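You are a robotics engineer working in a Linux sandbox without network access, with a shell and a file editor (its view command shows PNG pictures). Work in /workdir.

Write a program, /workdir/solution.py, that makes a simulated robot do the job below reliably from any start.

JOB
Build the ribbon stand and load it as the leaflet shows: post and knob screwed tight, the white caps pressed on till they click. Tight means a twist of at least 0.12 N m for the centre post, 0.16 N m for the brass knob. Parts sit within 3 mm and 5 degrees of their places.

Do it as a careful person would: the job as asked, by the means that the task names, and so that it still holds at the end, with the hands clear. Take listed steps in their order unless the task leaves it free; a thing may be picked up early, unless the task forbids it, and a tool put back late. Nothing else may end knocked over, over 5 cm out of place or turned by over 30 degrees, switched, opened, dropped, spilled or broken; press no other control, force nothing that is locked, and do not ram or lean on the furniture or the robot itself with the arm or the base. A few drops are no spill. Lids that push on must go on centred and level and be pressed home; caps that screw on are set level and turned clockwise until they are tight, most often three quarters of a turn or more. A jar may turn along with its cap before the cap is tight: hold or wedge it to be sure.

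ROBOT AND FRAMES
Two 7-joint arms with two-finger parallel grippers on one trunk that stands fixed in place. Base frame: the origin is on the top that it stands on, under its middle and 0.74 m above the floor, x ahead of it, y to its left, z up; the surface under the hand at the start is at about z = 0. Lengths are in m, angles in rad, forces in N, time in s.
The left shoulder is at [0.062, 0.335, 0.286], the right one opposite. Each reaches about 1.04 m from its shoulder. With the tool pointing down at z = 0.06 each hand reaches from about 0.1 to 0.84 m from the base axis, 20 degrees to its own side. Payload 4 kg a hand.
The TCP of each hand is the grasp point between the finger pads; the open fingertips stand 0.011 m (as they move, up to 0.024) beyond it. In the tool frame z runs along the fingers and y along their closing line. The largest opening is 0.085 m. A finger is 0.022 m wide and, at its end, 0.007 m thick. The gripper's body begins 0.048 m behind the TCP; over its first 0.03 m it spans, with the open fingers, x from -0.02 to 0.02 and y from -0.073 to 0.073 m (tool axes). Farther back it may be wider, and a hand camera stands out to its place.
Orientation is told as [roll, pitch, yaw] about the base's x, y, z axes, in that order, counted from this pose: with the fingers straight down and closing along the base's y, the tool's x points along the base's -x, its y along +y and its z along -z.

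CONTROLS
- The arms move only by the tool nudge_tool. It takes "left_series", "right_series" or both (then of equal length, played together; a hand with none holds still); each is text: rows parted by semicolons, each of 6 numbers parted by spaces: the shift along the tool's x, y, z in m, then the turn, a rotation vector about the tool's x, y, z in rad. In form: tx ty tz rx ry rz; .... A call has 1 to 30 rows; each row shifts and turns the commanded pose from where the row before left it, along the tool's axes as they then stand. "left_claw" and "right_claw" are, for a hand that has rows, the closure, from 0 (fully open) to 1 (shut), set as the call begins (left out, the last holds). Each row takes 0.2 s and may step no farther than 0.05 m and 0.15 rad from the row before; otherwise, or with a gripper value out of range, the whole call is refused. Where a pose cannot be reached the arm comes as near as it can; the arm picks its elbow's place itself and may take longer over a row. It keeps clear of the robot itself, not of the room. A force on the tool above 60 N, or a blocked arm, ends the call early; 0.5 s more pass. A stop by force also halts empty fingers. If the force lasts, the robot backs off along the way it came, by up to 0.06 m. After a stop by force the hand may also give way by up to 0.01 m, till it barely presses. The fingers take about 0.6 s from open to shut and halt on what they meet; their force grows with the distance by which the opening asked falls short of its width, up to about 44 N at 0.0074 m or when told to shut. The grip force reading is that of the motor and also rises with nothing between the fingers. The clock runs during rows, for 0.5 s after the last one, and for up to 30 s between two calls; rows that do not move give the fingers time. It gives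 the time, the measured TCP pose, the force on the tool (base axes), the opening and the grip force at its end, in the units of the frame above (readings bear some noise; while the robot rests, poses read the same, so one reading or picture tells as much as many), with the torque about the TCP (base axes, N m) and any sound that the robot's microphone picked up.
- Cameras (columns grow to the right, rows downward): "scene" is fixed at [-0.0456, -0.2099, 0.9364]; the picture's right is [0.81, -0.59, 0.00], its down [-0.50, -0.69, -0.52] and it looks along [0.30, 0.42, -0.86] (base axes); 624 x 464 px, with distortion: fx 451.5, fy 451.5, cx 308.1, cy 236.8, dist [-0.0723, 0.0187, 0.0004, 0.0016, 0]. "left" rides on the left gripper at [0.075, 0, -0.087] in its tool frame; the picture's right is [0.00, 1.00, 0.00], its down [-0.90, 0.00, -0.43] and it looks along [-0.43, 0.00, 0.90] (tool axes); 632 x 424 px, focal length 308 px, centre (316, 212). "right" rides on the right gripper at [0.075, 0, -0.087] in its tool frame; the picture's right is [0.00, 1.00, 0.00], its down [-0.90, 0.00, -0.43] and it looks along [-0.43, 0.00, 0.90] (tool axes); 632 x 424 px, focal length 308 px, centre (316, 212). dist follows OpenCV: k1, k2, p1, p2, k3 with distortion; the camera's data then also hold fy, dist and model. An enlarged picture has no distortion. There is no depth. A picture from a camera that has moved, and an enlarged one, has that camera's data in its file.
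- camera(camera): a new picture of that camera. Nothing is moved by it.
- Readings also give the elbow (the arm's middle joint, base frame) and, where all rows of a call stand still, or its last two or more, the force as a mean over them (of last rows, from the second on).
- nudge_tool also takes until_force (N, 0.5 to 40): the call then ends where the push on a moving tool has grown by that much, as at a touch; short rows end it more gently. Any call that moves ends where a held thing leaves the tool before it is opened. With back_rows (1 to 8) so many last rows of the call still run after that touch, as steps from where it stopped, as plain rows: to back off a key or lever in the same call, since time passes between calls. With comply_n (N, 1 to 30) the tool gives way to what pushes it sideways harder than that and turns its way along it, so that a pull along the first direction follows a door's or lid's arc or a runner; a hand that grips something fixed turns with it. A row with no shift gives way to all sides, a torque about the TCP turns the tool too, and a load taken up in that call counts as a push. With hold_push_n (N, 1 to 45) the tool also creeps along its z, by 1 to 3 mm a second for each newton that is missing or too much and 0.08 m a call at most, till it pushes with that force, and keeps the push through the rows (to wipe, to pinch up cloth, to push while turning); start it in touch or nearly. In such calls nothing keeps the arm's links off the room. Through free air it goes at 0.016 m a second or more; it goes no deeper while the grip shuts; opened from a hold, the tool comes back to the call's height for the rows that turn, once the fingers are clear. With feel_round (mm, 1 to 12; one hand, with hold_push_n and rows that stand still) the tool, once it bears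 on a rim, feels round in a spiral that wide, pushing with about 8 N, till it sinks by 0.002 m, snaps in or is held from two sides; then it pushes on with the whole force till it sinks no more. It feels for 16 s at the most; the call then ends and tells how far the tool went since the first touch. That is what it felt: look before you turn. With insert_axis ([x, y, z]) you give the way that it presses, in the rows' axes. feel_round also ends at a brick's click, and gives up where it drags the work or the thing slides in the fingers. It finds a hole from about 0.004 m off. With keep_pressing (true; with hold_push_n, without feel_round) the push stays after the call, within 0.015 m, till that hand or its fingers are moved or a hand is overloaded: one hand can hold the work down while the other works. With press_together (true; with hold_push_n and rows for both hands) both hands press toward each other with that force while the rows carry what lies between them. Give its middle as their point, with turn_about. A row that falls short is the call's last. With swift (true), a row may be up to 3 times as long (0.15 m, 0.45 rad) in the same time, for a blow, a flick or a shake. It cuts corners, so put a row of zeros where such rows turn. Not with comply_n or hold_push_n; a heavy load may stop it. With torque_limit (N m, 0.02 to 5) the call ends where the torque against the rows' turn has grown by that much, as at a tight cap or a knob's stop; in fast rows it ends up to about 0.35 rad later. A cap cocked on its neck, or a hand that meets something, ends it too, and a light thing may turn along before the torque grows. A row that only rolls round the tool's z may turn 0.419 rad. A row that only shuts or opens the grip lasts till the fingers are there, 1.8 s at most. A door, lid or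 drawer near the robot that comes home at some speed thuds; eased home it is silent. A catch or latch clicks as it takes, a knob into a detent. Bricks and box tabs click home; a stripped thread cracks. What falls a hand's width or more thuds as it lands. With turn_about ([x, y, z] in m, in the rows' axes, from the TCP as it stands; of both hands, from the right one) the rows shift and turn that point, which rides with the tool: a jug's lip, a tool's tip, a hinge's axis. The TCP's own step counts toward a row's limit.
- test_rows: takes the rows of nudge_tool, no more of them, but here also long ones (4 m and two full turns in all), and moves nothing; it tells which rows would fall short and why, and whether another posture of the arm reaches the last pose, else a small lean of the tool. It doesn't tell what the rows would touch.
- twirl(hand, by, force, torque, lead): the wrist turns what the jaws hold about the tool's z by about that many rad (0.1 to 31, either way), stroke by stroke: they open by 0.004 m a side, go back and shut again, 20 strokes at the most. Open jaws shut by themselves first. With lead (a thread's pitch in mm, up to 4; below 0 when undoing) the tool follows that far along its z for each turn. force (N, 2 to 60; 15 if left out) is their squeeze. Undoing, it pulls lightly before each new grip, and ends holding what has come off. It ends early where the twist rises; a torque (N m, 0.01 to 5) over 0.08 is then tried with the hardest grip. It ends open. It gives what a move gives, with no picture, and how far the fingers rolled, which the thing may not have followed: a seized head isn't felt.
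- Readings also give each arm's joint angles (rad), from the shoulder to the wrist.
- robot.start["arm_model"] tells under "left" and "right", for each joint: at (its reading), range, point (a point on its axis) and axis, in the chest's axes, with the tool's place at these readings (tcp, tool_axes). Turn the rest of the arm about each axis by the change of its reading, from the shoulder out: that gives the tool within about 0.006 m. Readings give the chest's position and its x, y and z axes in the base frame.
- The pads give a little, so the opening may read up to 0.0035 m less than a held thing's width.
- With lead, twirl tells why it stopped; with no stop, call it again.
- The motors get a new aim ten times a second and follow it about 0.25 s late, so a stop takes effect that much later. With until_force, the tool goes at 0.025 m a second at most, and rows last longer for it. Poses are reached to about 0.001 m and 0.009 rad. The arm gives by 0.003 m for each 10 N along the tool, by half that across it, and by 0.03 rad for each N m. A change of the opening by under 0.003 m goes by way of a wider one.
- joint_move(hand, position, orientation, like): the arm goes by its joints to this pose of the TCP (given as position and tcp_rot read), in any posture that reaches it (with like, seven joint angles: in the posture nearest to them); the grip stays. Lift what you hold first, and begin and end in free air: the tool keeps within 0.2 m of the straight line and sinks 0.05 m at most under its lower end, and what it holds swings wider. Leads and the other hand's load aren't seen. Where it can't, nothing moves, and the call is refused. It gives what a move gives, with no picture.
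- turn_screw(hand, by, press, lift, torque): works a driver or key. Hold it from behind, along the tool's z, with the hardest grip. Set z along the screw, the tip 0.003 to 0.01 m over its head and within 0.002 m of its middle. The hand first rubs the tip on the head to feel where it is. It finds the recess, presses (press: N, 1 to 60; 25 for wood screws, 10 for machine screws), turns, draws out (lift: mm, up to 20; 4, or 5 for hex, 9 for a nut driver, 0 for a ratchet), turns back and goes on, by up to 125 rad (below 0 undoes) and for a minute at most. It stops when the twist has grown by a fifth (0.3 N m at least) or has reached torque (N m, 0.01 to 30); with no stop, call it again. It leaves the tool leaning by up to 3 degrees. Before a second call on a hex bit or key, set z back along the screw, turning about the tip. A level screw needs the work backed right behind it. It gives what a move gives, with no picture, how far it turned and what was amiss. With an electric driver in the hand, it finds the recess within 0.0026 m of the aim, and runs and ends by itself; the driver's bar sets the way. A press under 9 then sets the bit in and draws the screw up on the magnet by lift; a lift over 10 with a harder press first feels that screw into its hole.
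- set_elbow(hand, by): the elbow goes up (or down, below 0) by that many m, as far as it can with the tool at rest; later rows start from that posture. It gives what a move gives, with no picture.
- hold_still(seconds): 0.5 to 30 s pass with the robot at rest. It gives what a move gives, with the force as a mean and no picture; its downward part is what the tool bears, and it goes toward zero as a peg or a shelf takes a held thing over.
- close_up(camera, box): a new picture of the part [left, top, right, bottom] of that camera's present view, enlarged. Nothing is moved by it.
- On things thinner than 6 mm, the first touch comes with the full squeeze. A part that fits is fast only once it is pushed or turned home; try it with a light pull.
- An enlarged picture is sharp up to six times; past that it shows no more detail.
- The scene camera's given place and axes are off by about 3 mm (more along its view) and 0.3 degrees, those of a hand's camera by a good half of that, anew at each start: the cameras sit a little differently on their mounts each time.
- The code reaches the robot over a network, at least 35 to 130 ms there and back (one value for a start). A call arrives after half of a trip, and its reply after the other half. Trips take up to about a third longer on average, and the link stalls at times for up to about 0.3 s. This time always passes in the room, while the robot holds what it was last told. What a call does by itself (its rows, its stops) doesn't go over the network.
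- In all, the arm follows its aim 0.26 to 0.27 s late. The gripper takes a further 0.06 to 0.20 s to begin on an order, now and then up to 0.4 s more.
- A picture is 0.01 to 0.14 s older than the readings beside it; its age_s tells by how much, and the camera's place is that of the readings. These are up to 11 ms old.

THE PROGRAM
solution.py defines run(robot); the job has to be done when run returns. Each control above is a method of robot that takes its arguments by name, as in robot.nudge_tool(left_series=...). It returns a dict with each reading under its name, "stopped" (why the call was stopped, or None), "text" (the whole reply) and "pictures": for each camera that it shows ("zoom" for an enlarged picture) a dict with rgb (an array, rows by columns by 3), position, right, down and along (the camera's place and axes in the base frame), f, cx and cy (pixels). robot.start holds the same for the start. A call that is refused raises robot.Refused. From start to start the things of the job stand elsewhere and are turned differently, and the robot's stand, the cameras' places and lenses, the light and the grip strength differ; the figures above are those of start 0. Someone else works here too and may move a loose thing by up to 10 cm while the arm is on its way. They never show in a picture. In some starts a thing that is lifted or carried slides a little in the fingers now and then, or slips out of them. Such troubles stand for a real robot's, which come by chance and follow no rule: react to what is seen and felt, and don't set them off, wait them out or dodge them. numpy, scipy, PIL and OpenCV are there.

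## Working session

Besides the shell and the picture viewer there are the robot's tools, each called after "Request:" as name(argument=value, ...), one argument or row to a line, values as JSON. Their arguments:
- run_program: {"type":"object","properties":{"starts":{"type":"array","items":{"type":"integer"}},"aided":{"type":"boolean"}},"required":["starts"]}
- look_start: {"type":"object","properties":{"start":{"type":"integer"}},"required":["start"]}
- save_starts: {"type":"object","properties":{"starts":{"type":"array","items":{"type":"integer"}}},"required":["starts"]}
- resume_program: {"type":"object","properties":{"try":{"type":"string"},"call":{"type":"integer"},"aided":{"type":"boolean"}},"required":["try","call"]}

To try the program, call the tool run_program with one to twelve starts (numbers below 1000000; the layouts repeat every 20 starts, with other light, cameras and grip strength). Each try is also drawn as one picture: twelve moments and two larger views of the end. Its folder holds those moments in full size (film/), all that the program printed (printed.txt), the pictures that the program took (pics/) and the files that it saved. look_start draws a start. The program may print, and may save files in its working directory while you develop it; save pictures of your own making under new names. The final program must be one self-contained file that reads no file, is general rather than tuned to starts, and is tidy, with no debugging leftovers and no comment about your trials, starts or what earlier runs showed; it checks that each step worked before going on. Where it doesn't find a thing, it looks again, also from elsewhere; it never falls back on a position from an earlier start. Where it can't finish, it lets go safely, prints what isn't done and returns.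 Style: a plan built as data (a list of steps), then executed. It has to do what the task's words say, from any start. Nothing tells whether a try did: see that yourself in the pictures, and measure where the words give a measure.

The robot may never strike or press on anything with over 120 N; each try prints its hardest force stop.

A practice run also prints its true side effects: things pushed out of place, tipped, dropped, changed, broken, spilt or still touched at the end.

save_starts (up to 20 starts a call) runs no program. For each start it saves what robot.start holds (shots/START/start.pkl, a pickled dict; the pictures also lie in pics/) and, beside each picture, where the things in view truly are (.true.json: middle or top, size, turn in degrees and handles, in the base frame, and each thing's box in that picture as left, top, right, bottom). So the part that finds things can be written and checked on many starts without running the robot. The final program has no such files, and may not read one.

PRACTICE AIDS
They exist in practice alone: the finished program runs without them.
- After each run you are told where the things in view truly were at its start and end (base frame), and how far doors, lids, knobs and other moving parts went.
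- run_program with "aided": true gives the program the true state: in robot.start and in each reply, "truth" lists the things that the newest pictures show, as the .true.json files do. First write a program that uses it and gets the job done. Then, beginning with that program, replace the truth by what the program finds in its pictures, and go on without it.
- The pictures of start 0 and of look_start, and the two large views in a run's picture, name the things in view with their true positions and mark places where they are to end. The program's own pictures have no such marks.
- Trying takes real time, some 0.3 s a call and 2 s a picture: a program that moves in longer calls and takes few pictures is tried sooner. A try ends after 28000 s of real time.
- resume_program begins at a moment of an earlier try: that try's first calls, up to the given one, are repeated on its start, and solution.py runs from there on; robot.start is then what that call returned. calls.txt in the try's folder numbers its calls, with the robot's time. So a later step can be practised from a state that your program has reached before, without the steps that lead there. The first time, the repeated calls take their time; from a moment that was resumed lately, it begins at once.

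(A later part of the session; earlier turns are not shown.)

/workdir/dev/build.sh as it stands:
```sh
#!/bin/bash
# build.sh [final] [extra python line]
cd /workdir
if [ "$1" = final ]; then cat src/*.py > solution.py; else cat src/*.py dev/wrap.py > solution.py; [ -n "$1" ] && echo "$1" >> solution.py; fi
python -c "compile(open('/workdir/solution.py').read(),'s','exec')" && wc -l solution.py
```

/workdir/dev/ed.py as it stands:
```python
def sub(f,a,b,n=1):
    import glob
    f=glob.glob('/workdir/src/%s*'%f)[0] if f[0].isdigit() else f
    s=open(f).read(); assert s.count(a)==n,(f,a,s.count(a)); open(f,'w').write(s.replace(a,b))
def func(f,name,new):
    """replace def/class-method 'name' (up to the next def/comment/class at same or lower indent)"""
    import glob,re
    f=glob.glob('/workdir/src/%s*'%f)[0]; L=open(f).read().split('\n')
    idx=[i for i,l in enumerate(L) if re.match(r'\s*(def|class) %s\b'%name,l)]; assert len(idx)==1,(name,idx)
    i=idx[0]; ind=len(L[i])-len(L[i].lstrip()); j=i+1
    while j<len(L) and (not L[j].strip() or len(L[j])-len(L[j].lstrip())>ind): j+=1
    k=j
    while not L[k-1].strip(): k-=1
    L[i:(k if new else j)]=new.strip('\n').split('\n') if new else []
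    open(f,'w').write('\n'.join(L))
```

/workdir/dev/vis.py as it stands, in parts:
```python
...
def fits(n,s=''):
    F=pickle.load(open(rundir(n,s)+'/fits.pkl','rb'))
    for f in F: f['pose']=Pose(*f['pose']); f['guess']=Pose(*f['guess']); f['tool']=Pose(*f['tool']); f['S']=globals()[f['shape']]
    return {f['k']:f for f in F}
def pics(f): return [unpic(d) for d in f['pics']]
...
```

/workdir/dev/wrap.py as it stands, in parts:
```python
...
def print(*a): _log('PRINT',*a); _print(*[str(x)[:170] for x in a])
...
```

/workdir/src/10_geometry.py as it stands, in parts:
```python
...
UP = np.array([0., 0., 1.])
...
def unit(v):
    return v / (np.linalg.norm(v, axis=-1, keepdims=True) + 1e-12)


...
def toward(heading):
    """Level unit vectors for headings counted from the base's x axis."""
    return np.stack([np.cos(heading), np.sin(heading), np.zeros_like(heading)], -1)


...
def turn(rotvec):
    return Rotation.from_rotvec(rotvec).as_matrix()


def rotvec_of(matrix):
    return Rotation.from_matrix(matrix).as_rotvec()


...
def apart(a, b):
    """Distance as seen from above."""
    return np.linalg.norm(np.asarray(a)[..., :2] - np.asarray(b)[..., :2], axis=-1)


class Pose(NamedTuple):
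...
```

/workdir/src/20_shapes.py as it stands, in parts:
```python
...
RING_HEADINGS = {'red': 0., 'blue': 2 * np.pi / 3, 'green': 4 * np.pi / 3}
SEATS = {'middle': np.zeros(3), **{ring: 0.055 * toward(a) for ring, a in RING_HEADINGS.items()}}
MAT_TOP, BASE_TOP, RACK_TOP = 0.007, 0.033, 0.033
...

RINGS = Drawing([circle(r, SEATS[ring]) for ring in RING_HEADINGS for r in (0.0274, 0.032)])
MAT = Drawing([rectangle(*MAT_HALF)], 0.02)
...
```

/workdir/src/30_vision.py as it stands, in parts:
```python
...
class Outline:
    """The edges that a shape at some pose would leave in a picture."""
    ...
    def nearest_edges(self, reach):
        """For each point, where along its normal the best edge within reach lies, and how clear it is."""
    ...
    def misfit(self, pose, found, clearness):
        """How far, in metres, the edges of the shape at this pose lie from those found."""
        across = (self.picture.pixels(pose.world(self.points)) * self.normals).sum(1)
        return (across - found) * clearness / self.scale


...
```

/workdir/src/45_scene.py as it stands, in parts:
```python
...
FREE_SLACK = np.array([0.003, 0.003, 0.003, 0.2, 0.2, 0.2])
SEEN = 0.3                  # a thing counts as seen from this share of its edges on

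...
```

```bash
cd /workdir && d=$(ls -d runs/* | tail -1); wc -l $d/log.txt; cut -c1-170 $d/log.txt | grep -v "travel\|calibrate<" | head -130
```

```text
274 runs/018_start0/log.txt
  39   66.2 calib right [0.4121 0.454  0.9453] [ 2.3118  1.3389 -1.7285] base [0.3146 0.2501 0.033 ] yaw 0.0010
  52   92.8 calib left [-4.0199  2.3404 -0.1796] [10.9145 10.4963  0.1854] base [0.3148 0.2503 0.033 ] yaw 0.0010
  52   92.8    brown post [0.4198 0.4142 0.0655] ax[0. 0. 1.]
   wood peg [0.4201 0.4692 0.076 ] ax[0. 0. 1.]
   wood peg [0.4203 0.5192 0.076 ] ax[0. 0. 1.]
   wood peg [0.4205 0.5692 0.076 ] ax[0. 0. 1.]
   green bobbin [0.3398 0.0851 0.0162] ax[-0.002 -0.013  1.   ]
   blue tape [ 0.3499 -0.0794  0.0224] ax[ 0.039 -0.056  0.998]
   red spool [0.3411 0.0013 0.0216] ax[0.031 0.045 0.998]
   orange bobbin [ 0.4274 -0.0138  0.0189] ax[-0.01   0.007  1.   ]
   yellow tape [0.1987 0.0082 0.0186] ax[ 0.014 -0.003  1.   ]
   pink spool [ 0.4146 -0.1883  0.019 ] ax[-0.264 -0.045  0.963]
   cream bobbin [0.4367 0.0964 0.0148] ax[-0.014  0.024  1.   ]
   teal tape [ 0.544  -0.0336  0.0125] ax[0.011 0.001 1.   ]
   purple spool [0.1113 0.112  0.0046] ax[0.01  0.048 0.999]
   brown plate [0.2751 0.5321 0.0254] ax[-0.019  0.05   0.999]
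   brass knob [0.0734 0.4414 0.0064] ax[0.043 0.061 0.997]
   white cap [0.3531 0.4209 0.0165] ax[0. 0. 1.]
   white cap [0.5012 0.5573 0.0095] ax[0. 0. 1.]
   white cap [0.1318 0.2775 0.0095] ax[0. 0. 1.]
   blocks 47
  52   92.8 === ('screw_on', 'brown', 'post', 'middle', 0.012, 0.0, 0.18)  cpu 14 real 99
  58  108.0   fit 9 inspect<measure POST [0.4208 0.4154 0.0635] ax[0.013 0.    1.   ] share 0.46 sup 0.121 d [ 1.   1.2 -2. ]
  58  108.0   fit 10 inspect<measure POST [0.4208 0.4154 0.0635] ax[0.013 0.    1.   ] share 0.45 sup 0.120 d [-0. -0.  0.]
  58  108.0  grasp left cost 0.07 [0.4209 0.4154 0.0829] h-1.31 l0.00 held [-0.      0.      0.0194] slant 0.00 put None
  62  114.0     settle err [-0.1 -0.6  0.4] rot [-1.  2.  4.]
  64  115.2   fit 11 pick_up<fetch POST [0.4203 0.4169 0.0633] ax[ 0.013 -0.     1.   ] share 0.47 sup 0.062 d [-0.5  1.4 -0.2]
  65  119.5    lower [0.0686 5.     0.004 ] -> False [0.4204 0.4142 0.0865] F[-0.6 -0.2  0.1] foot None
  67  121.2     settle err [ 0.2 -0.1 -0.1] rot [-1.  2.  4.]
  68  122.2     fingers 0.000 -> 0.0221 44.1 N F[-0.8 -0.4  0.6] [0.4211 0.4153 0.083 ]
  70  125.6  held was [-0.0002  0.      0.0195] ax[ 0.003 -0.    -1.   ] w 0.0221
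  72  126.8   fit 12 check_grip<g POST [0.3151 0.2549 0.1179] ax[-0.013  0.013  1.   ] share 0.20 sup -0.012 d [-0.1  2.  -0.1]
  72  126.8  held now [-0.002  -0.0001  0.0195] ax[-0.011  0.013 -1.   ]
  77  131.0     settle err [-0.2  0.2 -0.4] rot [ 2. -7. -1.]
  78  133.0    lower [0.0185 3.     0.0012] -> True [0.3151 0.2467 0.1148] F[-0.1  0.   1. ] foot [0.315  0.249  0.0428]
  79  133.8  held was [-0.002  -0.0001  0.0195] ax[-0.011  0.013 -1.   ] w 0.0221
  81  134.9   fit 13 check_grip<g POST [0.3136 0.2497 0.1037] ax[-0.006 -0.004  1.   ] share 0.19 sup -0.016 d [-0.  -0.2 -0.1]
  81  134.9  held now [-0.0019 -0.0003  0.0194] ax[-0.01   0.012 -1.   ]
  87  139.9     settle err [-0.3  0.5 -0.6] rot [ 4. -6. -1.]
  88  142.1    lower [0.0183 3.     0.0012] -> True [0.3165 0.2479 0.1149] F[-0.8 -0.4  0.3] foot [0.3165 0.2502 0.043 ]
  89  142.9  held was [-0.0019 -0.0003  0.0194] ax[-0.01   0.012 -1.   ] w 0.0221
  91  144.1   fit 14 check_grip<g POST [0.3154 0.251  0.1033] ax[ 0.006 -0.007  1.   ] share 0.25 sup -0.001 d [ 0.1  0.  -0. ]
  91  144.1  held now [-0.0018 -0.0007  0.019 ] ax[-0.004  0.    -1.   ]
  91  144.1     settle err [ 0.2 -0.1  1.8] rot [ 7.  6. -1.]
  92  146.5    lower [0.0207 3.     0.0012] -> True [0.3159 0.2472 0.1149] F[ 0.7  0.9 -1.2] foot [0.3156 0.2496 0.0433]
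  93  147.3  held was [-0.0018 -0.0007  0.019 ] ax[-0.004  0.    -1.   ] w 0.0221
  95  148.5   fit 15 check_grip<g POST [0.3162 0.2493 0.1027] ax[ 0.023 -0.008  1.   ] share 0.39 sup 0.036 d [ 0.4 -0.1 -0.6]
  95  148.5  held now [-0.0015 -0.0012  0.0194] ax[ 0.002 -0.015 -1.   ]
  98  151.0     settle err [ 0.3 -0.1  0.8] rot [ 0. -4.  2.]
  99  153.1    lower [0.0198 3.     0.0012] -> True [0.3131 0.2488 0.1147] F[-0.1  0.2  0.8] foot [0.3145 0.2506 0.0428]
 100  153.9  held was [-0.0015 -0.0012  0.0194] ax[ 0.002 -0.015 -1.   ] w 0.0221
 102  155.1   fit 16 check_grip<g POST [0.3138 0.2505 0.1034] ax[-0.007  0.003  1.   ] share 0.41 sup 0.041 d [-0.3  0.4 -0.6]
 102  155.1  held now [-0.0019 -0.0013  0.0196] ax[-0.002 -0.013 -1.   ]
 108  160.0     settle err [0.  1.1 1.1] rot [-3. -5.  1.]
 109  162.1    lower [0.0201 3.     0.0012] -> True [0.3152 0.2481 0.1148] F[-0.5 -0.2  0.9] foot [0.3166 0.2501 0.0427]
 110  162.9  held was [-0.0019 -0.0013  0.0196] ax[-0.002 -0.013 -1.   ] w 0.0221
 112  164.1   fit 17 check_grip<g POST [0.3163 0.2504 0.1023] ax[-0.007  0.003  1.   ] share 0.41 sup 0.041 d [ 0.2 -0.3 -0.5]
 112  164.1  held now [-0.0015 -0.0014  0.0199] ax[-0.003 -0.012 -1.   ]
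 114  165.8     settle err [0.3 0.2 1.4] rot [-3. -7. -1.]
 115  168.2    lower [0.0203 3.     0.0012] -> True [0.3157 0.2495 0.1149] F[1.2 1.  0. ] foot [0.3173 0.2512 0.0424]
 116  169.1  held was [-0.0015 -0.0014  0.0199] ax[-0.003 -0.012 -1.   ] w 0.0221
 118  170.2   fit 18 check_grip<g POST [0.3165 0.2519 0.1032] ax[-0.009  0.005  1.   ] share 0.42 sup 0.044 d [-0.2  0.3 -0.6]
 118  170.2  held now [-0.0019 -0.0012  0.0203] ax[-0.006 -0.012 -1.   ]
 120  172.0     settle err [ 0.2 -0.1 -0.6] rot [ 0.  3. -1.]
 121  175.1    lower [0.0184 3.     0.0012] -> True [0.315  0.2502 0.1082] F[ 2.7 -1.2 -0.2] foot [0.3156 0.2524 0.0353]
 122  176.1     fingers 0.033 -> 0.0336 0.1 N F[-0.8  0.4 -0.1] [0.3149 0.2503 0.1081]
 122  176.1     settle err [0.1 0.  0. ] rot [ 7. -6.  0.]
 123  239.3 TWIRL {'hand': 'left', 'by': 31.0, 'force': 20.0, 'torque': 0.18, 'lead': 1.25} 15.882 6 [0.3152, 0.25, 0.1069] [0.002, -0.007, -1.508]
 124  290.7 STOPPED twirl the twist at the wrist rose to the torque asked for
 124  290.7 TWIRL {'hand': 'left', 'by': 31.0, 'force': 20.0, 'torque': 0.18, 'lead': 1.25} 8.762 5 [0.3154, 0.2505, 0.105] [-0.007, 0.004, -0.223]
 132  306.6   fit 19 inspect<confirm POST [0.3146 0.2486 0.0811] ax[ 0.006 -0.006  1.   ] share 0.39 sup 0.079 d [-0.3 -1.6 -4.4]
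 132  306.6   fit 20 inspect<confirm POST [0.3148 0.249  0.0821] ax[ 0.006 -0.007  1.   ] share 0.40 sup 0.083 d [0.2 0.4 1. ]
 132  306.6 === ('push_home', 'wood', 'peg', 'green', 0.0, -0.02, 0.0)  cpu 15 real 418
 138  313.7   fit 21 inspect<measure PEG [0.4193 0.4693 0.0731] ax[ 0.007 -0.003  1.   ] share 0.31 sup 0.026 d [-0.8  0.1 -2.9]
 138  313.7   fit 22 inspect<measure PEG [0.4192 0.4693 0.0731] ax[ 0.007 -0.003  1.   ] share 0.31 sup 0.026 d [-0.  0. -0.]
 138  313.7  grasp left cost 0.08 [0.4194 0.4692 0.1072] h1.63 l0.00 held [ 0.0001 -0.      0.0341] slant -0.00 put None
 140  317.6     settle err [ 0.3 -0.3  0.4] rot [ 2.  2. -1.]
 142  318.8   fit 23 pick_up<fetch PEG [0.4182 0.4689 0.0731] ax[ 0.007 -0.003  1.   ] share 0.28 sup 0.007 d [-1.  -0.4 -0. ]
 143  322.9    lower [0.0646 5.     0.004 ] -> False [0.4211 0.469  0.1086] F[ 0.1 -0.3  0. ] foot None
 148  326.9     settle err [ 0.5  0.1 -0.3] rot [ 2.  2. -1.]
 149  328.0     fingers 0.000 -> 0.0122 43.8 N F[0.3 0.1 0. ] [0.4199 0.4693 0.107 ]
 151  332.6  held was [ 0.     -0.      0.0339] ax[-0.004  0.    -1.   ] w 0.0122
 153  333.7   fit 24 check_grip<g PEG [0.2882 0.2005 0.1168] ax[-0.009 -0.006  1.   ] share 0.27 sup 0.003 d [-0.8 -0.9  0.1]
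 153  333.7  held now [-0.0016 -0.0002  0.0342] ax[-0.017  0.001 -1.   ]
 160  339.5     settle err [ 1.1 -0.5  0.6] rot [ 4.  3. -2.]
 161  344.6    lower [0.0275 3.     0.0012] -> True [0.2884 0.2029 0.1096] F[ 0.2 -0.2 -1.7] foot [0.2871 0.2018 0.0124]
 162  345.6     fingers 0.023 -> 0.0233 0.1 N F[-0.8  0.8  0.2] [0.2879 0.2028 0.1104]
 169  353.0   fit 25 inspect<confirm PEG [0.2859 0.2022 0.0742] ax[-0.008 -0.007  1.   ] share 0.32 sup 0.030 d [-1.4 -0.4 -1.8]
 169  353.0   fit 26 inspect<confirm PEG [0.2859 0.2022 0.0742] ax[-0.008 -0.007  1.   ] share 0.32 sup 0.030 d [-0.  0. -0.]
 169  353.0 === ('push_home', 'wood', 'peg', 'blue', 0.0, -0.02, 0.0)  cpu 16 real 479
 175  362.0   fit 27 inspect<measure PEG [0.4184 0.5199 0.0737] ax[-0.013  0.003  1.   ] share 0.34 sup 0.036 d [-1.9  0.7 -2.3]
 175  362.0   fit 28 inspect<measure PEG [0.4184 0.5198 0.0736] ax[-0.013  0.003  1.   ] share 0.34 sup 0.036 d [ 0. -0. -0.]
 175  362.0  grasp left cost 0.06 [0.4181 0.5199 0.1077] h1.07 l0.00 held [0.0001 0.     0.0341] slant -0.00 put None
 178  366.4     settle err [-0.2  0.3  0.6] rot [ 0.  1. -0.]
 180  367.6   fit 29 pick_up<fetch PEG [0.418  0.5194 0.0736] ax[-0.013  0.003  1.   ] share 0.38 sup 0.026 d [-0.4 -0.4 -0. ]
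 181  371.7    lower [0.0647 5.     0.004 ] -> False [0.4185 0.5204 0.1123] F[ 0.4 -1.2 -0.7] foot None
 184  374.3     settle err [-0.2 -0.  -0.5] rot [1. 2. 2.]
 185  375.2     fingers 0.000 -> 0.0119 43.6 N F[ 0.9 -0.2  0.3] [0.4183 0.5198 0.1072]
 187  379.2  held was [0.0001 0.     0.0336] ax[-0.004 -0.    -1.   ] w 0.0119
 189  380.4   fit 30 check_grip<g PEG [0.2858 0.2955 0.1132] ax[ 0.012 -0.013  1.   ] share 0.31 sup 0.011 d [-0.7 -1.  -0.1]
 189  380.4  held now [-0.0011 -0.0008  0.0334] ax[-0.017  0.01  -1.   ]
 196  386.1     settle err [-0.3  0.8  0.5] rot [ 3. -2.  5.]
 197  388.3    lower [0.0275 3.     0.0012] -> True [0.2872 0.3    0.1268] F[-1.  -0.7 -0.8] foot [0.2868 0.2984 0.0304]
 198  389.1  held was [-0.0011 -0.0008  0.0334] ax[-0.017  0.01  -1.   ] w 0.0119
 200  390.3   fit 31 check_grip<g PEG [0.2869 0.2985 0.1024] ax[ 0.    -0.004  1.   ] share 0.35 sup 0.020 d [-0.1  0.4 -0.1]
 200  390.3  held now [-0.0007 -0.0007  0.0336] ax[-0.018  0.012 -1.   ]
 206  395.3     settle err [-0.1 -0.7  0.9] rot [4. 0. 5.]
 207  397.3    lower [0.0279 3.     0.0012] -> True [0.289  0.2982 0.1273] F[ 0.2 -0.2  1.2] foot [0.2887 0.2973 0.0307]
 208  398.1  held was [-0.0007 -0.0007  0.0336] ax[-0.018  0.012 -1.   ] w 0.0119
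 210  399.3   fit 32 check_grip<g PEG [0.2884 0.2967 0.1016] ax[ 0.001 -0.003  1.   ] share 0.33 sup 0.015 d [-0.4 -0.2 -0.1]
 210  399.3  held now [-0.001  -0.0012  0.0337] ax[-0.017  0.013 -1.   ]
 211  400.2     settle err [-0.1 -0.2  0.2] rot [1. 1. 5.]
 212  402.4    lower [0.0272 3.     0.0012] -> True [0.2878 0.3005 0.1273] F[-0.7  0.4  0.2] foot [0.2868 0.2993 0.0306]
 213  403.2  held was [-0.001  -0.0012  0.0337] ax[-0.017  0.013 -1.   ] w 0.0119
 215  404.4   fit 33 check_grip<g PEG [0.2875 0.2993 0.1027] ax[-0.    -0.004  1.   ] share 0.34 sup 0.018 d [-0.  0.  0.]
 215  404.4  held now [-0.001  -0.0012  0.0336] ax[-0.018  0.012 -1.   ]
 216  405.3     settle err [-0.2  0.1 -0.4] rot [4. 2. 5.]
 217  410.8    lower [0.0266 3.     0.0012] -> True [0.2868 0.2988 0.1074] F[-1.2 -0.9  0.9] foot [0.2857 0.2976 0.0108]
 218  412.0     fingers 0.023 -> 0.0235 0.1 N F[0.7 0.1 1.1] [0.2879 0.299  0.1073]
 225  419.3   fit 34 inspect<confirm PEG [0.2863 0.2986 0.0742] ax[-0.009 -0.012  1.   ] share 0.36 sup 0.045 d [-0.9  0.7 -1.8]
 225  419.3   fit 35 inspect<confirm PEG [0.2863 0.2986 0.0742] ax[-0.009 -0.012  1.   ] share 0.36 sup 0.045 d [-0.  0. -0.]
 225  419.3 === ('push_home', 'wood', 'peg', 'red', 0.0, -0.02, 0.0)  cpu 18 real 584
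 231  427.6   fit 36 inspect<measure PEG [0.4175 0.5697 0.0735] ax[-0.004 -0.009  1.   ] share 0.35 sup 0.040 d [-3.   0.5 -2.5]
 231  427.6   fit 37 inspect<measure PEG [0.4175 0.5697 0.0735] ax[-0.004 -0.009  1.   ] share 0.35 sup 0.041 d [ 0. -0. -0.]
 231  427.6  grasp left cost 0.05 [0.4174 0.5696 0.1075] h1.44 l0.00 held [0.0002 0.     0.0341] slant -0.01 put None
 233  431.2     settle err [0.7 0.  0.1] rot [1. 4. 2.]
 235  432.4   fit 38 pick_up<fetch PEG [0.4172 0.5696 0.0734] ax[-0.004 -0.009  1.   ] share 0.37 sup 0.025 d [-0.2 -0.1 -0. ]
 236  436.5    lower [0.0643 5.     0.004 ] -> False [0.4172 0.5688 0.1096] F[-0.3  0.  -0.3] foot None
 237  437.3     settle err [-0.3  0.5  0.2] rot [0. 2. 2.]
 238  438.3     fingers 0.000 -> 0.0120 44.6 N F[2.5 0.1 1.4] [0.4175 0.5701 0.1078]
```

```bash
cd /workdir && cat > tmp/a.py <<'E'
exec(open('/workdir/dev/vis.py').read())
F=fits(18)
for ks in ((1,2,3,4),(5,6,7,8)):
    P=[pics(F[k])[0] for k in ks]; L=P[0].lens; f0=P[0].f; c0=P[0].centre.copy(); print(f0,c0)
    for p in P: p.lens=L
    rough=F[ks[0]]['guess']
    for name,mask in (('none',[0,0,0,0,0]),('f',[1,0,0,0,0]),('seat',[0,1,0,0,0]),('radii',[0,0,1,1,0]),('f+radii',[1,0,1,1,0]),('seat+radii',[0,1,1,1,0]),('all',[1,1,1,1,0]),('radii+z',[0,0,1,1,1])):
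        L.error=Pose(np.zeros(3),np.eye(3))
        for p in P: p.f=f0
        S=np.array([SEATS[r] for r in RING_HEADINGS]); P0=RINGS.points.copy(); C=S[np.argmin(apart(P0[:,None],S[None]),1)]; D=P0-C; outer=(np.linalg.norm(D,axis=1)>0.03)[:,None]
        O=[]
        def base_for(x):
            L.error = Pose(0.002 * x[:3], turn(0.004 * x[3:6])); e=x[9:]*mask
            for p in P: p.f=f0*(1+0.01*e[0])
            for o in O: o.points=C+unit(C)*0.001*e[1]+D+unit(D)*0.001*np.where(outer,e[3],e[2])
            return Pose(rough.p + [*0.005 * x[6:8], 0.001*e[4]], turn(UP * 0.02 * x[8]) @ rough.R)
        x=np.zeros(14); start=[F[k]['pose'] for k in ks]
        for reach in (0.001, 0.001, 0.0007):
            O = [Outline(RINGS, pose, picture) for pose, picture in zip(start, P)]
            E = [o.nearest_edges(reach) for o in O]
            r = least_squares(lambda x: np.concatenate([0.3 * x] + [o.misfit(base_for(x), *e) / 0.0003 for o, e in zip(O,E)]), x, loss='soft_l1'); x=r.x
            start = [base_for(x)] * 4
        b=base_for(x); print('%-10s'%name,(L.error.p*1000).round(1),(rotvec_of(L.error.R)*1000).round(1),b.p,round(r.cost),x[9:].round(2))
E
python tmp/a.py
```

```text
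308.1 [315.5 211.5]
none       [0.4 0.5 0.9] [ 2.3  1.3 -1.7] [0.3146 0.2501 0.033 ] 884 [0. 0. 0. 0. 0.]
f          [0.2 0.1 2.6] [ 0.8  2.3 -2.3] [0.3145 0.2501 0.033 ] 877 [-0.83  0.    0.    0.    0.  ]
seat       [0.4 0.4 0.1] [ 1.4  1.2 -1.7] [0.3147 0.2502 0.033 ] 725 [0.  0.5 0.  0.  0. ]
radii      [0.5 0.4 0.5] [ 1.8  0.9 -1.5] [0.3147 0.2502 0.033 ] 673 [0.   0.   0.04 0.49 0.  ]
f+radii    [0.4 0.2 1.5] [ 0.8  1.4 -1.7] [0.3146 0.2502 0.033 ] 685 [-0.52  0.    0.04  0.48  0.  ]
seat+radii [ 0.4 -0.1 -1.5] [-0.9  0.9 -0.7] [0.3148 0.2505 0.033 ] 106 [-0.    0.91  0.24  0.8   0.  ]
all        [ 0.4 -0.1 -1.4] [-1.   0.9 -0.7] [0.3148 0.2505 0.033 ] 107 [-0.04  0.91  0.24  0.8   0.  ]
radii+z    [ 0.7  1.  -4.8] [-8.8 -1.5  8.5] [0.3147 0.2494 0.0393] 609 [-0.    0.    0.01  0.42  6.28]
308.1 [315.5 211.5]
none       [-4.   2.3 -0.2] [10.9 10.5  0.2] [0.3148 0.2503 0.033 ] 629 [0. 0. 0. 0. 0.]
f          [-3.9  2.1  1. ] [9.7 9.9 0.6] [0.3148 0.2503 0.033 ] 619 [-0.62  0.    0.    0.    0.  ]
seat       [-3.5  2.  -0.8] [ 8.9  8.9 -0.5] [0.3148 0.2503 0.033 ] 589 [0.   0.26 0.   0.   0.  ]
radii      [-3.8  2.  -0.5] [ 9.4  9.9 -0.5] [0.3148 0.2503 0.033 ] 470 [ 0.    0.   -0.09  0.36  0.  ]
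f+radii    [-3.7  1.8  0.5] [ 8.4  9.6 -0.3] [0.3148 0.2504 0.033 ] 464 [-0.52  0.   -0.1   0.34  0.  ]
seat+radii [-1.   0.1 -3.5] [-0.5  1.7 -4.3] [0.3146 0.2505 0.033 ] 102 [0.   1.02 0.29 0.87 0.  ]
all        [-1.   0.1 -4. ] [-0.2  1.8 -4.5] [0.3146 0.2505 0.033 ] 98 [0.24 1.02 0.29 0.87 0.  ]
radii+z    [-6.2 -2.7  6.5] [ 10.4  24.5 -17.9] [0.3147 0.2505 0.0245] 411 [-0.   -0.   -0.12  0.32 -8.48]
```

```bash
cd /workdir && python - <<'E'
import sys; sys.path.insert(0,'dev')
from ed import *
sub('20',"0.055 * toward(a)","0.056 * toward(a)")
sub('20',"(0.0274, 0.032)","(0.0277, 0.0328)")
sub('45',"SEEN = 0.3 ","SEEN = 0.2 ")
E
dev/build.sh
```

```text
1463 solution.py
```

Request:
run_program(
  starts=[2,5,13],
  aided=true,
)

```text
start 2: the program ran to its end; ended at 1022 s after 680 calls; force stops 0; side effects: none; picture: runs/019_start2/film.png
truly, at the start (base frame, m): stand peg middle [0.42, 0.27, 0.076], turned -90.0 degrees; stand peg middle [0.42, 0.22, 0.076], turned -90.0 degrees; stand peg middle [0.42, 0.17, 0.076], turned -90.0 degrees; ribbon spool middle [0.349, -0.201, 0.02], turned -80.0 degrees; ribbon spool middle [0.54, -0.275, 0.013], turned -141.0 degrees; ribbon spool middle [0.213, -0.492, 0.013], turned -156.0 degrees; tape roll middle [0.278, -0.317, 0.02], turned -3.0 degrees; tape roll middle [0.405, -0.36, 0.02], turned -25.0 degrees; tape roll middle [0.427, -0.212, 0.02], turned -52.0 degrees; twine bobbin middle [0.309, -0.474, 0.013], turned -40.0 degrees; twine bobbin middle [0.205, -0.314, 0.02], turned -167.0 degrees; twine bobbin middle [0.133, -0.26, 0.013], turned 158.0 degrees; top plate middle [0.289, 0.232, 0.027], turned -80.0 degrees; centre post middle [0.42, 0.115, 0.066], turned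 -90.0 degrees; peg cap middle [0.2, 0.0, 0.017], turned -89.0 degrees; peg cap middle [0.208, 0.113, 0.017], turned 88.0 degrees
truly, at the end (base frame, m): stand peg middle [0.371, -0.05, 0.076], turned -46.0 degrees; stand peg middle [0.287, -0.001, 0.076], turned -91.0 degrees; stand peg middle [0.287, -0.098, 0.076], turned -87.0 degrees; ribbon spool middle [0.371, -0.05, 0.046], turned -65.0 degrees; ribbon spool middle [0.371, -0.051, 0.072], turned -48.0 degrees; ribbon spool middle [0.37, -0.049, 0.098], turned -152.0 degrees; tape roll middle [0.285, -0.004, 0.046], turned 118.0 degrees; tape roll middle [0.288, -0.001, 0.072], turned -7.0 degrees; tape roll middle [0.286, 0.0, 0.098], turned -51.0 degrees; twine bobbin middle [0.286, -0.1, 0.046], turned 173.0 degrees; twine bobbin middle [0.286, -0.098, 0.072], turned 149.0 degrees; twine bobbin middle [0.286, -0.099, 0.098], turned 10.0 degrees; top plate middle [0.289, 0.232, 0.027], turned -80.0 degrees; centre post middle [0.315, -0.05, 0.086], turned -58.0 degrees; peg cap middle [0.2, 0.0, 0.017], turned -89.0 degrees; peg cap middle [0.208, 0.113, 0.017], turned 88.0 degrees
Trying the brown post again, as the brown post does not go onto its seat.
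Trying the pink spool again, as the pink spool is no longer where it was seen.
Trying the purple spool again, as the hand fell short of its aim.
Trying the purple spool again, as the hand fell short of its aim.
Trying the purple spool again, as the hand fell short of its aim.
Trying the purple spool again, as the hand fell short of its aim.
Trying the purple spool again, as the hand fell short of its aim.
Trying the purple spool again, as the hand fell short of its aim.
, line 1409, in g
    r=f(self,*a,**k)
  File "solution.py", line 1364, in carry_out
    raise Mishap(f'the {part.name} could not be mounted')
<run_path>.Mishap: the purple spool could not be mounted

start 5: the program ran to its end; ended at 1600 s after 1285 calls; force stops 0; side effects: none; picture: runs/019_start5/film.png
truly, at the start (base frame, m): stand peg middle [0.42, 0.27, 0.076], turned -90.0 degrees; stand peg middle [0.42, 0.22, 0.076], turned -90.0 degrees; stand peg middle [0.42, 0.17, 0.076], turned -90.0 degrees; ribbon spool middle [0.445, -0.506, 0.013], turned 62.0 degrees; ribbon spool middle [0.533, -0.456, 0.013], turned 26.0 degrees; ribbon spool middle [0.122, -0.122, 0.013], turned -107.0 degrees; tape roll middle [0.249, -0.449, 0.017], turned 104.0 degrees; tape roll middle [0.422, -0.205, 0.02], turned 140.0 degrees; tape roll middle [0.383, -0.349, 0.02], turned 76.0 degrees; twine bobbin middle [0.526, -0.316, 0.013], turned -166.0 degrees; twine bobbin middle [0.315, -0.318, 0.02], turned 89.0 degrees; twine bobbin middle [0.206, -0.362, 0.02], turned -138.0 degrees; top plate middle [0.289, 0.232, 0.027], turned -80.0 degrees; centre post middle [0.42, 0.115, 0.066], turned -90.0 degrees; peg cap middle [0.506, 0.228, 0.01], turned -10.0 degrees; peg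 cap middle [0.548, 0.264, 0.01], turned -119.0 degrees
truly, at the end (base frame, m): stand peg middle [0.367, -0.053, 0.076], turned -34.0 degrees; stand peg middle [0.283, -0.005, 0.076], turned -92.0 degrees; stand peg middle [0.283, -0.102, 0.076], turned -92.0 degrees; ribbon spool middle [0.365, -0.054, 0.072], turned 31.0 degrees; ribbon spool middle [0.366, -0.054, 0.098], turned -123.0 degrees; tape roll middle [0.281, -0.007, 0.046], turned 121.0 degrees; tape roll middle [0.284, -0.008, 0.072], turned 156.0 degrees; tape roll middle [0.283, -0.008, 0.098], turned 94.0 degrees; twine bobbin middle [0.283, -0.102, 0.046], turned -135.0 degrees; twine bobbin middle [0.284, -0.101, 0.072], turned 136.0 degrees; twine bobbin middle [0.284, -0.101, 0.098], turned -75.0 degrees; top plate middle [0.325, -0.054, 0.121], turned -91.0 degrees; centre post middle [0.311, -0.053, 0.086], turned -89.0 degrees; peg cap middle [0.506, 0.228, 0.01], turned -10.0 degrees; peg cap middle [0.548, 0.264, 0.01], turned -119.0 degrees; peg cap middle [0.357, 0.085, 0.017], turned -76.0 degrees
Trying the brass knob again, as the brass knob does not go onto its seat.
Trying the brass knob again, as the brass knob does not go onto its seat.
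Trying the brass knob again, as the brass knob does not go onto its seat.
Trying the brass knob again, as the brass knob does not go onto its seat.
Trying the brass knob again, as the brass knob does not go onto its seat.
Trying the brass knob again, as the brass knob does not go onto its seat.
y", line 1409, in g
    r=f(self,*a,**k)
  File "solution.py", line 1364, in carry_out
    raise Mishap(f'the {part.name} could not be mounted')
<run_path>.Mishap: the brass knob could not be mounted

start 13: the program ran to its end; ended at 1587 s after 1203 calls; force stops 0; side effects: none; picture: runs/019_start13/film.png
truly, at the start (base frame, m): stand peg middle [0.42, 0.27, 0.076], turned -90.0 degrees; stand peg middle [0.42, 0.22, 0.076], turned -90.0 degrees; stand peg middle [0.42, 0.17, 0.076], turned -90.0 degrees; ribbon spool middle [0.473, -0.49, 0.013], turned 83.0 degrees; ribbon spool middle [0.182, -0.367, 0.018], turned -78.0 degrees; ribbon spool middle [0.114, -0.183, 0.013], turned -90.0 degrees; tape roll middle [0.547, -0.284, 0.013], turned -80.0 degrees; tape roll middle [0.388, -0.308, 0.02], turned -177.0 degrees; tape roll middle [0.428, -0.219, 0.02], turned 12.0 degrees; twine bobbin middle [0.273, -0.475, 0.013], turned 72.0 degrees; twine bobbin middle [0.182, -0.291, 0.017], turned 151.0 degrees; twine bobbin middle [0.434, -0.375, 0.02], turned 113.0 degrees; top plate middle [0.289, 0.232, 0.027], turned -80.0 degrees; centre post middle [0.42, 0.115, 0.066], turned -90.0 degrees; peg cap middle [0.304, 0.104, 0.017], turned 37.0 degrees; peg cap middle [0.185, 0.027, 0.01], turned -172.0 degrees
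truly, at the end (base frame, m): stand peg middle [0.368, -0.054, 0.076], turned -48.0 degrees; stand peg middle [0.284, -0.005, 0.076], turned -78.0 degrees; stand peg middle [0.285, -0.102, 0.076], turned -94.0 degrees; ribbon spool middle [0.368, -0.055, 0.046], turned 53.0 degrees; ribbon spool middle [0.367, -0.055, 0.072], turned -76.0 degrees; ribbon spool middle [0.368, -0.055, 0.098], turned -104.0 degrees; tape roll middle [0.285, -0.009, 0.046], turned -79.0 degrees; tape roll middle [0.286, -0.009, 0.072], turned -119.0 degrees; tape roll middle [0.283, -0.006, 0.098], turned -32.0 degrees; twine bobbin middle [0.286, -0.103, 0.046], turned -78.0 degrees; twine bobbin middle [0.284, -0.101, 0.072], turned -4.0 degrees; twine bobbin middle [0.286, -0.103, 0.098], turned 116.0 degrees; top plate middle [0.327, -0.054, 0.121], turned -90.0 degrees; centre post middle [0.313, -0.054, 0.086], turned -88.0 degrees; peg cap middle [0.304, 0.104, 0.017], turned 37.0 degrees; peg cap middle [0.185, 0.027, 0.01], turned -172.0 degrees
Trying the blue tape again, as the blue tape is no longer where it was seen.
Trying the blue tape again, as the blue tape is no longer where it was seen.
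Trying the blue tape again, as the blue tape is no longer where it was seen.
Trying the orange bobbin again, as the orange bobbin is no longer where it was seen.
Trying the brass knob again, as the brass knob sits too crooked in the fingers.
Trying the brass knob again, as the brass knob does not go onto its seat.
Trying the brass knob again, as the brass knob does not go onto its seat.
Trying the brass knob again, as the brass knob does not go onto its seat.
Trying the brass knob again, as the brass knob does not go onto its seat.
Trying the brass knob again, as the brass knob does not go onto its seat.
y", line 1409, in g
    r=f(self,*a,**k)
  File "solution.py", line 1364, in carry_out
    raise Mishap(f'the {part.name} could not be mounted')
<run_path>.Mishap: the brass knob could not be mounted
```

```bash
cd /workdir; for d in $(ls -d runs/* | tail -3); do echo $d; grep "calib \|PRINT\|===\|STOPPED\|HEARD\|END\|Error" $d/log.txt | cut -c1-150; done
```

```text
runs/019_start13
  38   71.6 calib right [ 0.4323 -0.9832 -1.9795] [ 0.0227  0.1683 -0.831 ] base [ 0.3152 -0.0504  0.033 ] yaw 0.0005
  51   98.1 calib left [-0.6515  1.0511  1.3117] [ 0.6985 -1.3539  3.075 ] base [ 0.3154 -0.0505  0.033 ] yaw -0.0020
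  51   98.1 === ('screw_on', 'brown', 'post', 'middle', 0.012, 0.0, 0.18)  cpu 13 real 122
  99  276.3 STOPPED twirl the twist at the wrist rose to the torque asked for
 106  283.9 === ('push_home', 'wood', 'peg', 'green', 0.0, -0.02, 0.0)  cpu 14 real 449
 139  327.9 === ('push_home', 'wood', 'peg', 'blue', 0.0, -0.02, 0.0)  cpu 15 real 512
 173  372.6 === ('push_home', 'wood', 'peg', 'red', 0.0, -0.02, 0.0)  cpu 16 real 567
 205  415.1 === ('slide_on', 'green', 'bobbin', 'green', 0.106, 0.0, 0.0)  cpu 17 real 628
 239  469.9 === ('slide_on', 'blue', 'tape', 'blue', 0.106, 0.0, 0.0)  cpu 19 real 711
 249  485.9 PRINT Trying the blue tape again, as the blue tape is no longer where it was seen.
 263  507.0 PRINT Trying the blue tape again, as the blue tape is no longer where it was seen.
 276  522.8 PRINT Trying the blue tape again, as the blue tape is no longer where it was seen.
 314  578.6 === ('slide_on', 'red', 'spool', 'red', 0.106, 0.0, 0.0)  cpu 24 real 867
 353  636.0 === ('slide_on', 'orange', 'bobbin', 'green', 0.106, 0.026, 0.0)  cpu 26 real 955
 364  650.4 PRINT Trying the orange bobbin again, as the orange bobbin is no longer where it was seen.
 410  715.2 === ('slide_on', 'yellow', 'tape', 'blue', 0.106, 0.026, 0.0)  cpu 30 real 1074
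 439  758.3 === ('slide_on', 'pink', 'spool', 'red', 0.106, 0.026, 0.0)  cpu 31 real 1148
 475  818.9 === ('slide_on', 'cream', 'bobbin', 'green', 0.106, 0.052, 0.0)  cpu 33 real 1256
 512  864.9 === ('slide_on', 'teal', 'tape', 'blue', 0.106, 0.052, 0.0)  cpu 34 real 1326
 543  905.1 === ('slide_on', 'purple', 'spool', 'red', 0.106, 0.052, 0.0)  cpu 35 real 1394
 576  956.0 === ('push_home', 'brown', 'plate', 'middle', 0.106, 0.084, 0.0)  cpu 37 real 1475
 612 1001.9 === ('screw_on', 'brass', 'knob', 'middle', 0.105, 0.092, 0.23)  cpu 40 real 1570
 662 1052.2 PRINT Trying the brass knob again, as the brass knob sits too crooked in the fingers.
 769 1160.1 PRINT Trying the brass knob again, as the brass knob does not go onto its seat.
 869 1259.0 PRINT Trying the brass knob again, as the brass knob does not go onto its seat.
 990 1374.0 PRINT Trying the brass knob again, as the brass knob does not go onto its seat.
1083 1466.0 PRINT Trying the brass knob again, as the brass knob does not go onto its seat.
1198 1576.9 PRINT Trying the brass knob again, as the brass knob does not go onto its seat.
1203 1586.9 END cpu 51 real 2828
runs/019_start2
  38   70.5 calib right [-0.1109 -1.1539  1.757 ] [-3.0245  1.5991  0.4856] base [ 0.3146 -0.05    0.033 ] yaw 0.0004
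  51   97.0 calib left [ 1.2012 -1.0646 -0.788 ] [-1.6082 -1.1373  1.4134] base [ 0.3148 -0.05    0.033 ] yaw -0.0008
  51   97.0 === ('screw_on', 'brown', 'post', 'middle', 0.012, 0.0, 0.18)  cpu 15 real 114
 155  207.3 PRINT Trying the brown post again, as the brown post does not go onto its seat.
 193  374.9 STOPPED twirl the twist at the wrist rose to the torque asked for
 200  382.5 === ('push_home', 'wood', 'peg', 'green', 0.0, -0.02, 0.0)  cpu 17 real 591
 238  429.1 === ('push_home', 'wood', 'peg', 'blue', 0.0, -0.02, 0.0)  cpu 18 real 664
 293  492.4 === ('push_home', 'wood', 'peg', 'red', 0.0, -0.02, 0.0)  cpu 20 real 760
 342  549.8 === ('slide_on', 'green', 'bobbin', 'green', 0.106, 0.0, 0.0)  cpu 21 real 854
 378  610.2 === ('slide_on', 'blue', 'tape', 'blue', 0.106, 0.0, 0.0)  cpu 23 real 939
 413  659.2 === ('slide_on', 'red', 'spool', 'red', 0.106, 0.0, 0.0)  cpu 24 real 1013
 450  709.4 === ('slide_on', 'orange', 'bobbin', 'green', 0.106, 0.026, 0.0)  cpu 26 real 1084
 482  751.6 === ('slide_on', 'yellow', 'tape', 'blue', 0.106, 0.026, 0.0)  cpu 28 real 1161
 519  799.8 === ('slide_on', 'pink', 'spool', 'red', 0.106, 0.026, 0.0)  cpu 29 real 1234
 529  815.2 PRINT Trying the pink spool again, as the pink spool is no longer where it was seen.
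 564  861.9 === ('slide_on', 'cream', 'bobbin', 'green', 0.106, 0.052, 0.0)  cpu 33 real 1329
 598  918.4 === ('slide_on', 'teal', 'tape', 'blue', 0.106, 0.052, 0.0)  cpu 34 real 1415
 632  961.0 === ('slide_on', 'purple', 'spool', 'red', 0.106, 0.052, 0.0)  cpu 35 real 1491
 663 1006.6 PRINT Trying the purple spool again, as the hand fell short of its aim.
 666 1009.4 PRINT Trying the purple spool again, as the hand fell short of its aim.
 669 1012.2 PRINT Trying the purple spool again, as the hand fell short of its aim.
 672 1014.9 PRINT Trying the purple spool again, as the hand fell short of its aim.
 675 1017.5 PRINT Trying the purple spool again, as the hand fell short of its aim.
 678 1020.1 PRINT Trying the purple spool again, as the hand fell short of its aim.
 680 1021.7 END cpu 37 real 1581
runs/019_start5
  38   70.9 calib right [0.1069 0.6097 0.2183] [ 1.4449 -0.1712  3.7579] base [ 0.3146 -0.0502  0.033 ] yaw -0.0003
  51   97.9 calib left [ 0.6743 -0.0148 -0.7889] [-0.1546 -1.5067  0.7189] base [ 0.3146 -0.0504  0.033 ] yaw -0.0012
  51   97.9 === ('screw_on', 'brown', 'post', 'middle', 0.012, 0.0, 0.18)  cpu 15 real 116
  84  263.5 STOPPED twirl the twist at the wrist rose to the torque asked for
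  91  271.4 === ('push_home', 'wood', 'peg', 'green', 0.0, -0.02, 0.0)  cpu 16 real 422
 127  316.8 === ('push_home', 'wood', 'peg', 'blue', 0.0, -0.02, 0.0)  cpu 17 real 484
 164  363.2 === ('push_home', 'wood', 'peg', 'red', 0.0, -0.02, 0.0)  cpu 18 real 541
 215  424.1 === ('slide_on', 'green', 'bobbin', 'green', 0.106, 0.0, 0.0)  cpu 19 real 631
 250  471.8 === ('slide_on', 'blue', 'tape', 'blue', 0.106, 0.0, 0.0)  cpu 20 real 703
 285  526.9 === ('slide_on', 'red', 'spool', 'red', 0.106, 0.0, 0.0)  cpu 22 real 780
 320  577.1 === ('slide_on', 'orange', 'bobbin', 'green', 0.106, 0.026, 0.0)  cpu 24 real 867
 356  626.2 === ('slide_on', 'yellow', 'tape', 'blue', 0.106, 0.026, 0.0)  cpu 26 real 942
 392  670.1 === ('slide_on', 'pink', 'spool', 'red', 0.106, 0.026, 0.0)  cpu 27 real 1007
 474  772.9 === ('slide_on', 'cream', 'bobbin', 'green', 0.106, 0.052, 0.0)  cpu 29 real 1235
 512  820.1 === ('slide_on', 'teal', 'tape', 'blue', 0.106, 0.052, 0.0)  cpu 31 real 1308
 546  863.4 === ('slide_on', 'purple', 'spool', 'red', 0.106, 0.052, 0.0)  cpu 32 real 1381
 589  918.5 === ('push_home', 'brown', 'plate', 'middle', 0.106, 0.084, 0.0)  cpu 34 real 1486
 623  960.9 === ('screw_on', 'brass', 'knob', 'middle', 0.105, 0.092, 0.23)  cpu 36 real 1569
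 725 1055.8 PRINT Trying the brass knob again, as the brass knob does not go onto its seat.
 836 1162.8 PRINT Trying the brass knob again, as the brass knob does not go onto its seat.
 947 1269.8 PRINT Trying the brass knob again, as the brass knob does not go onto its seat.
1050 1370.4 PRINT Trying the brass knob again, as the brass knob does not go onto its seat.
1166 1480.9 PRINT Trying the brass knob again, as the brass knob does not go onto its seat.
1280 1589.2 PRINT Trying the brass knob again, as the brass knob does not go onto its seat.
1285 1599.8 END cpu 48 real 2847
```

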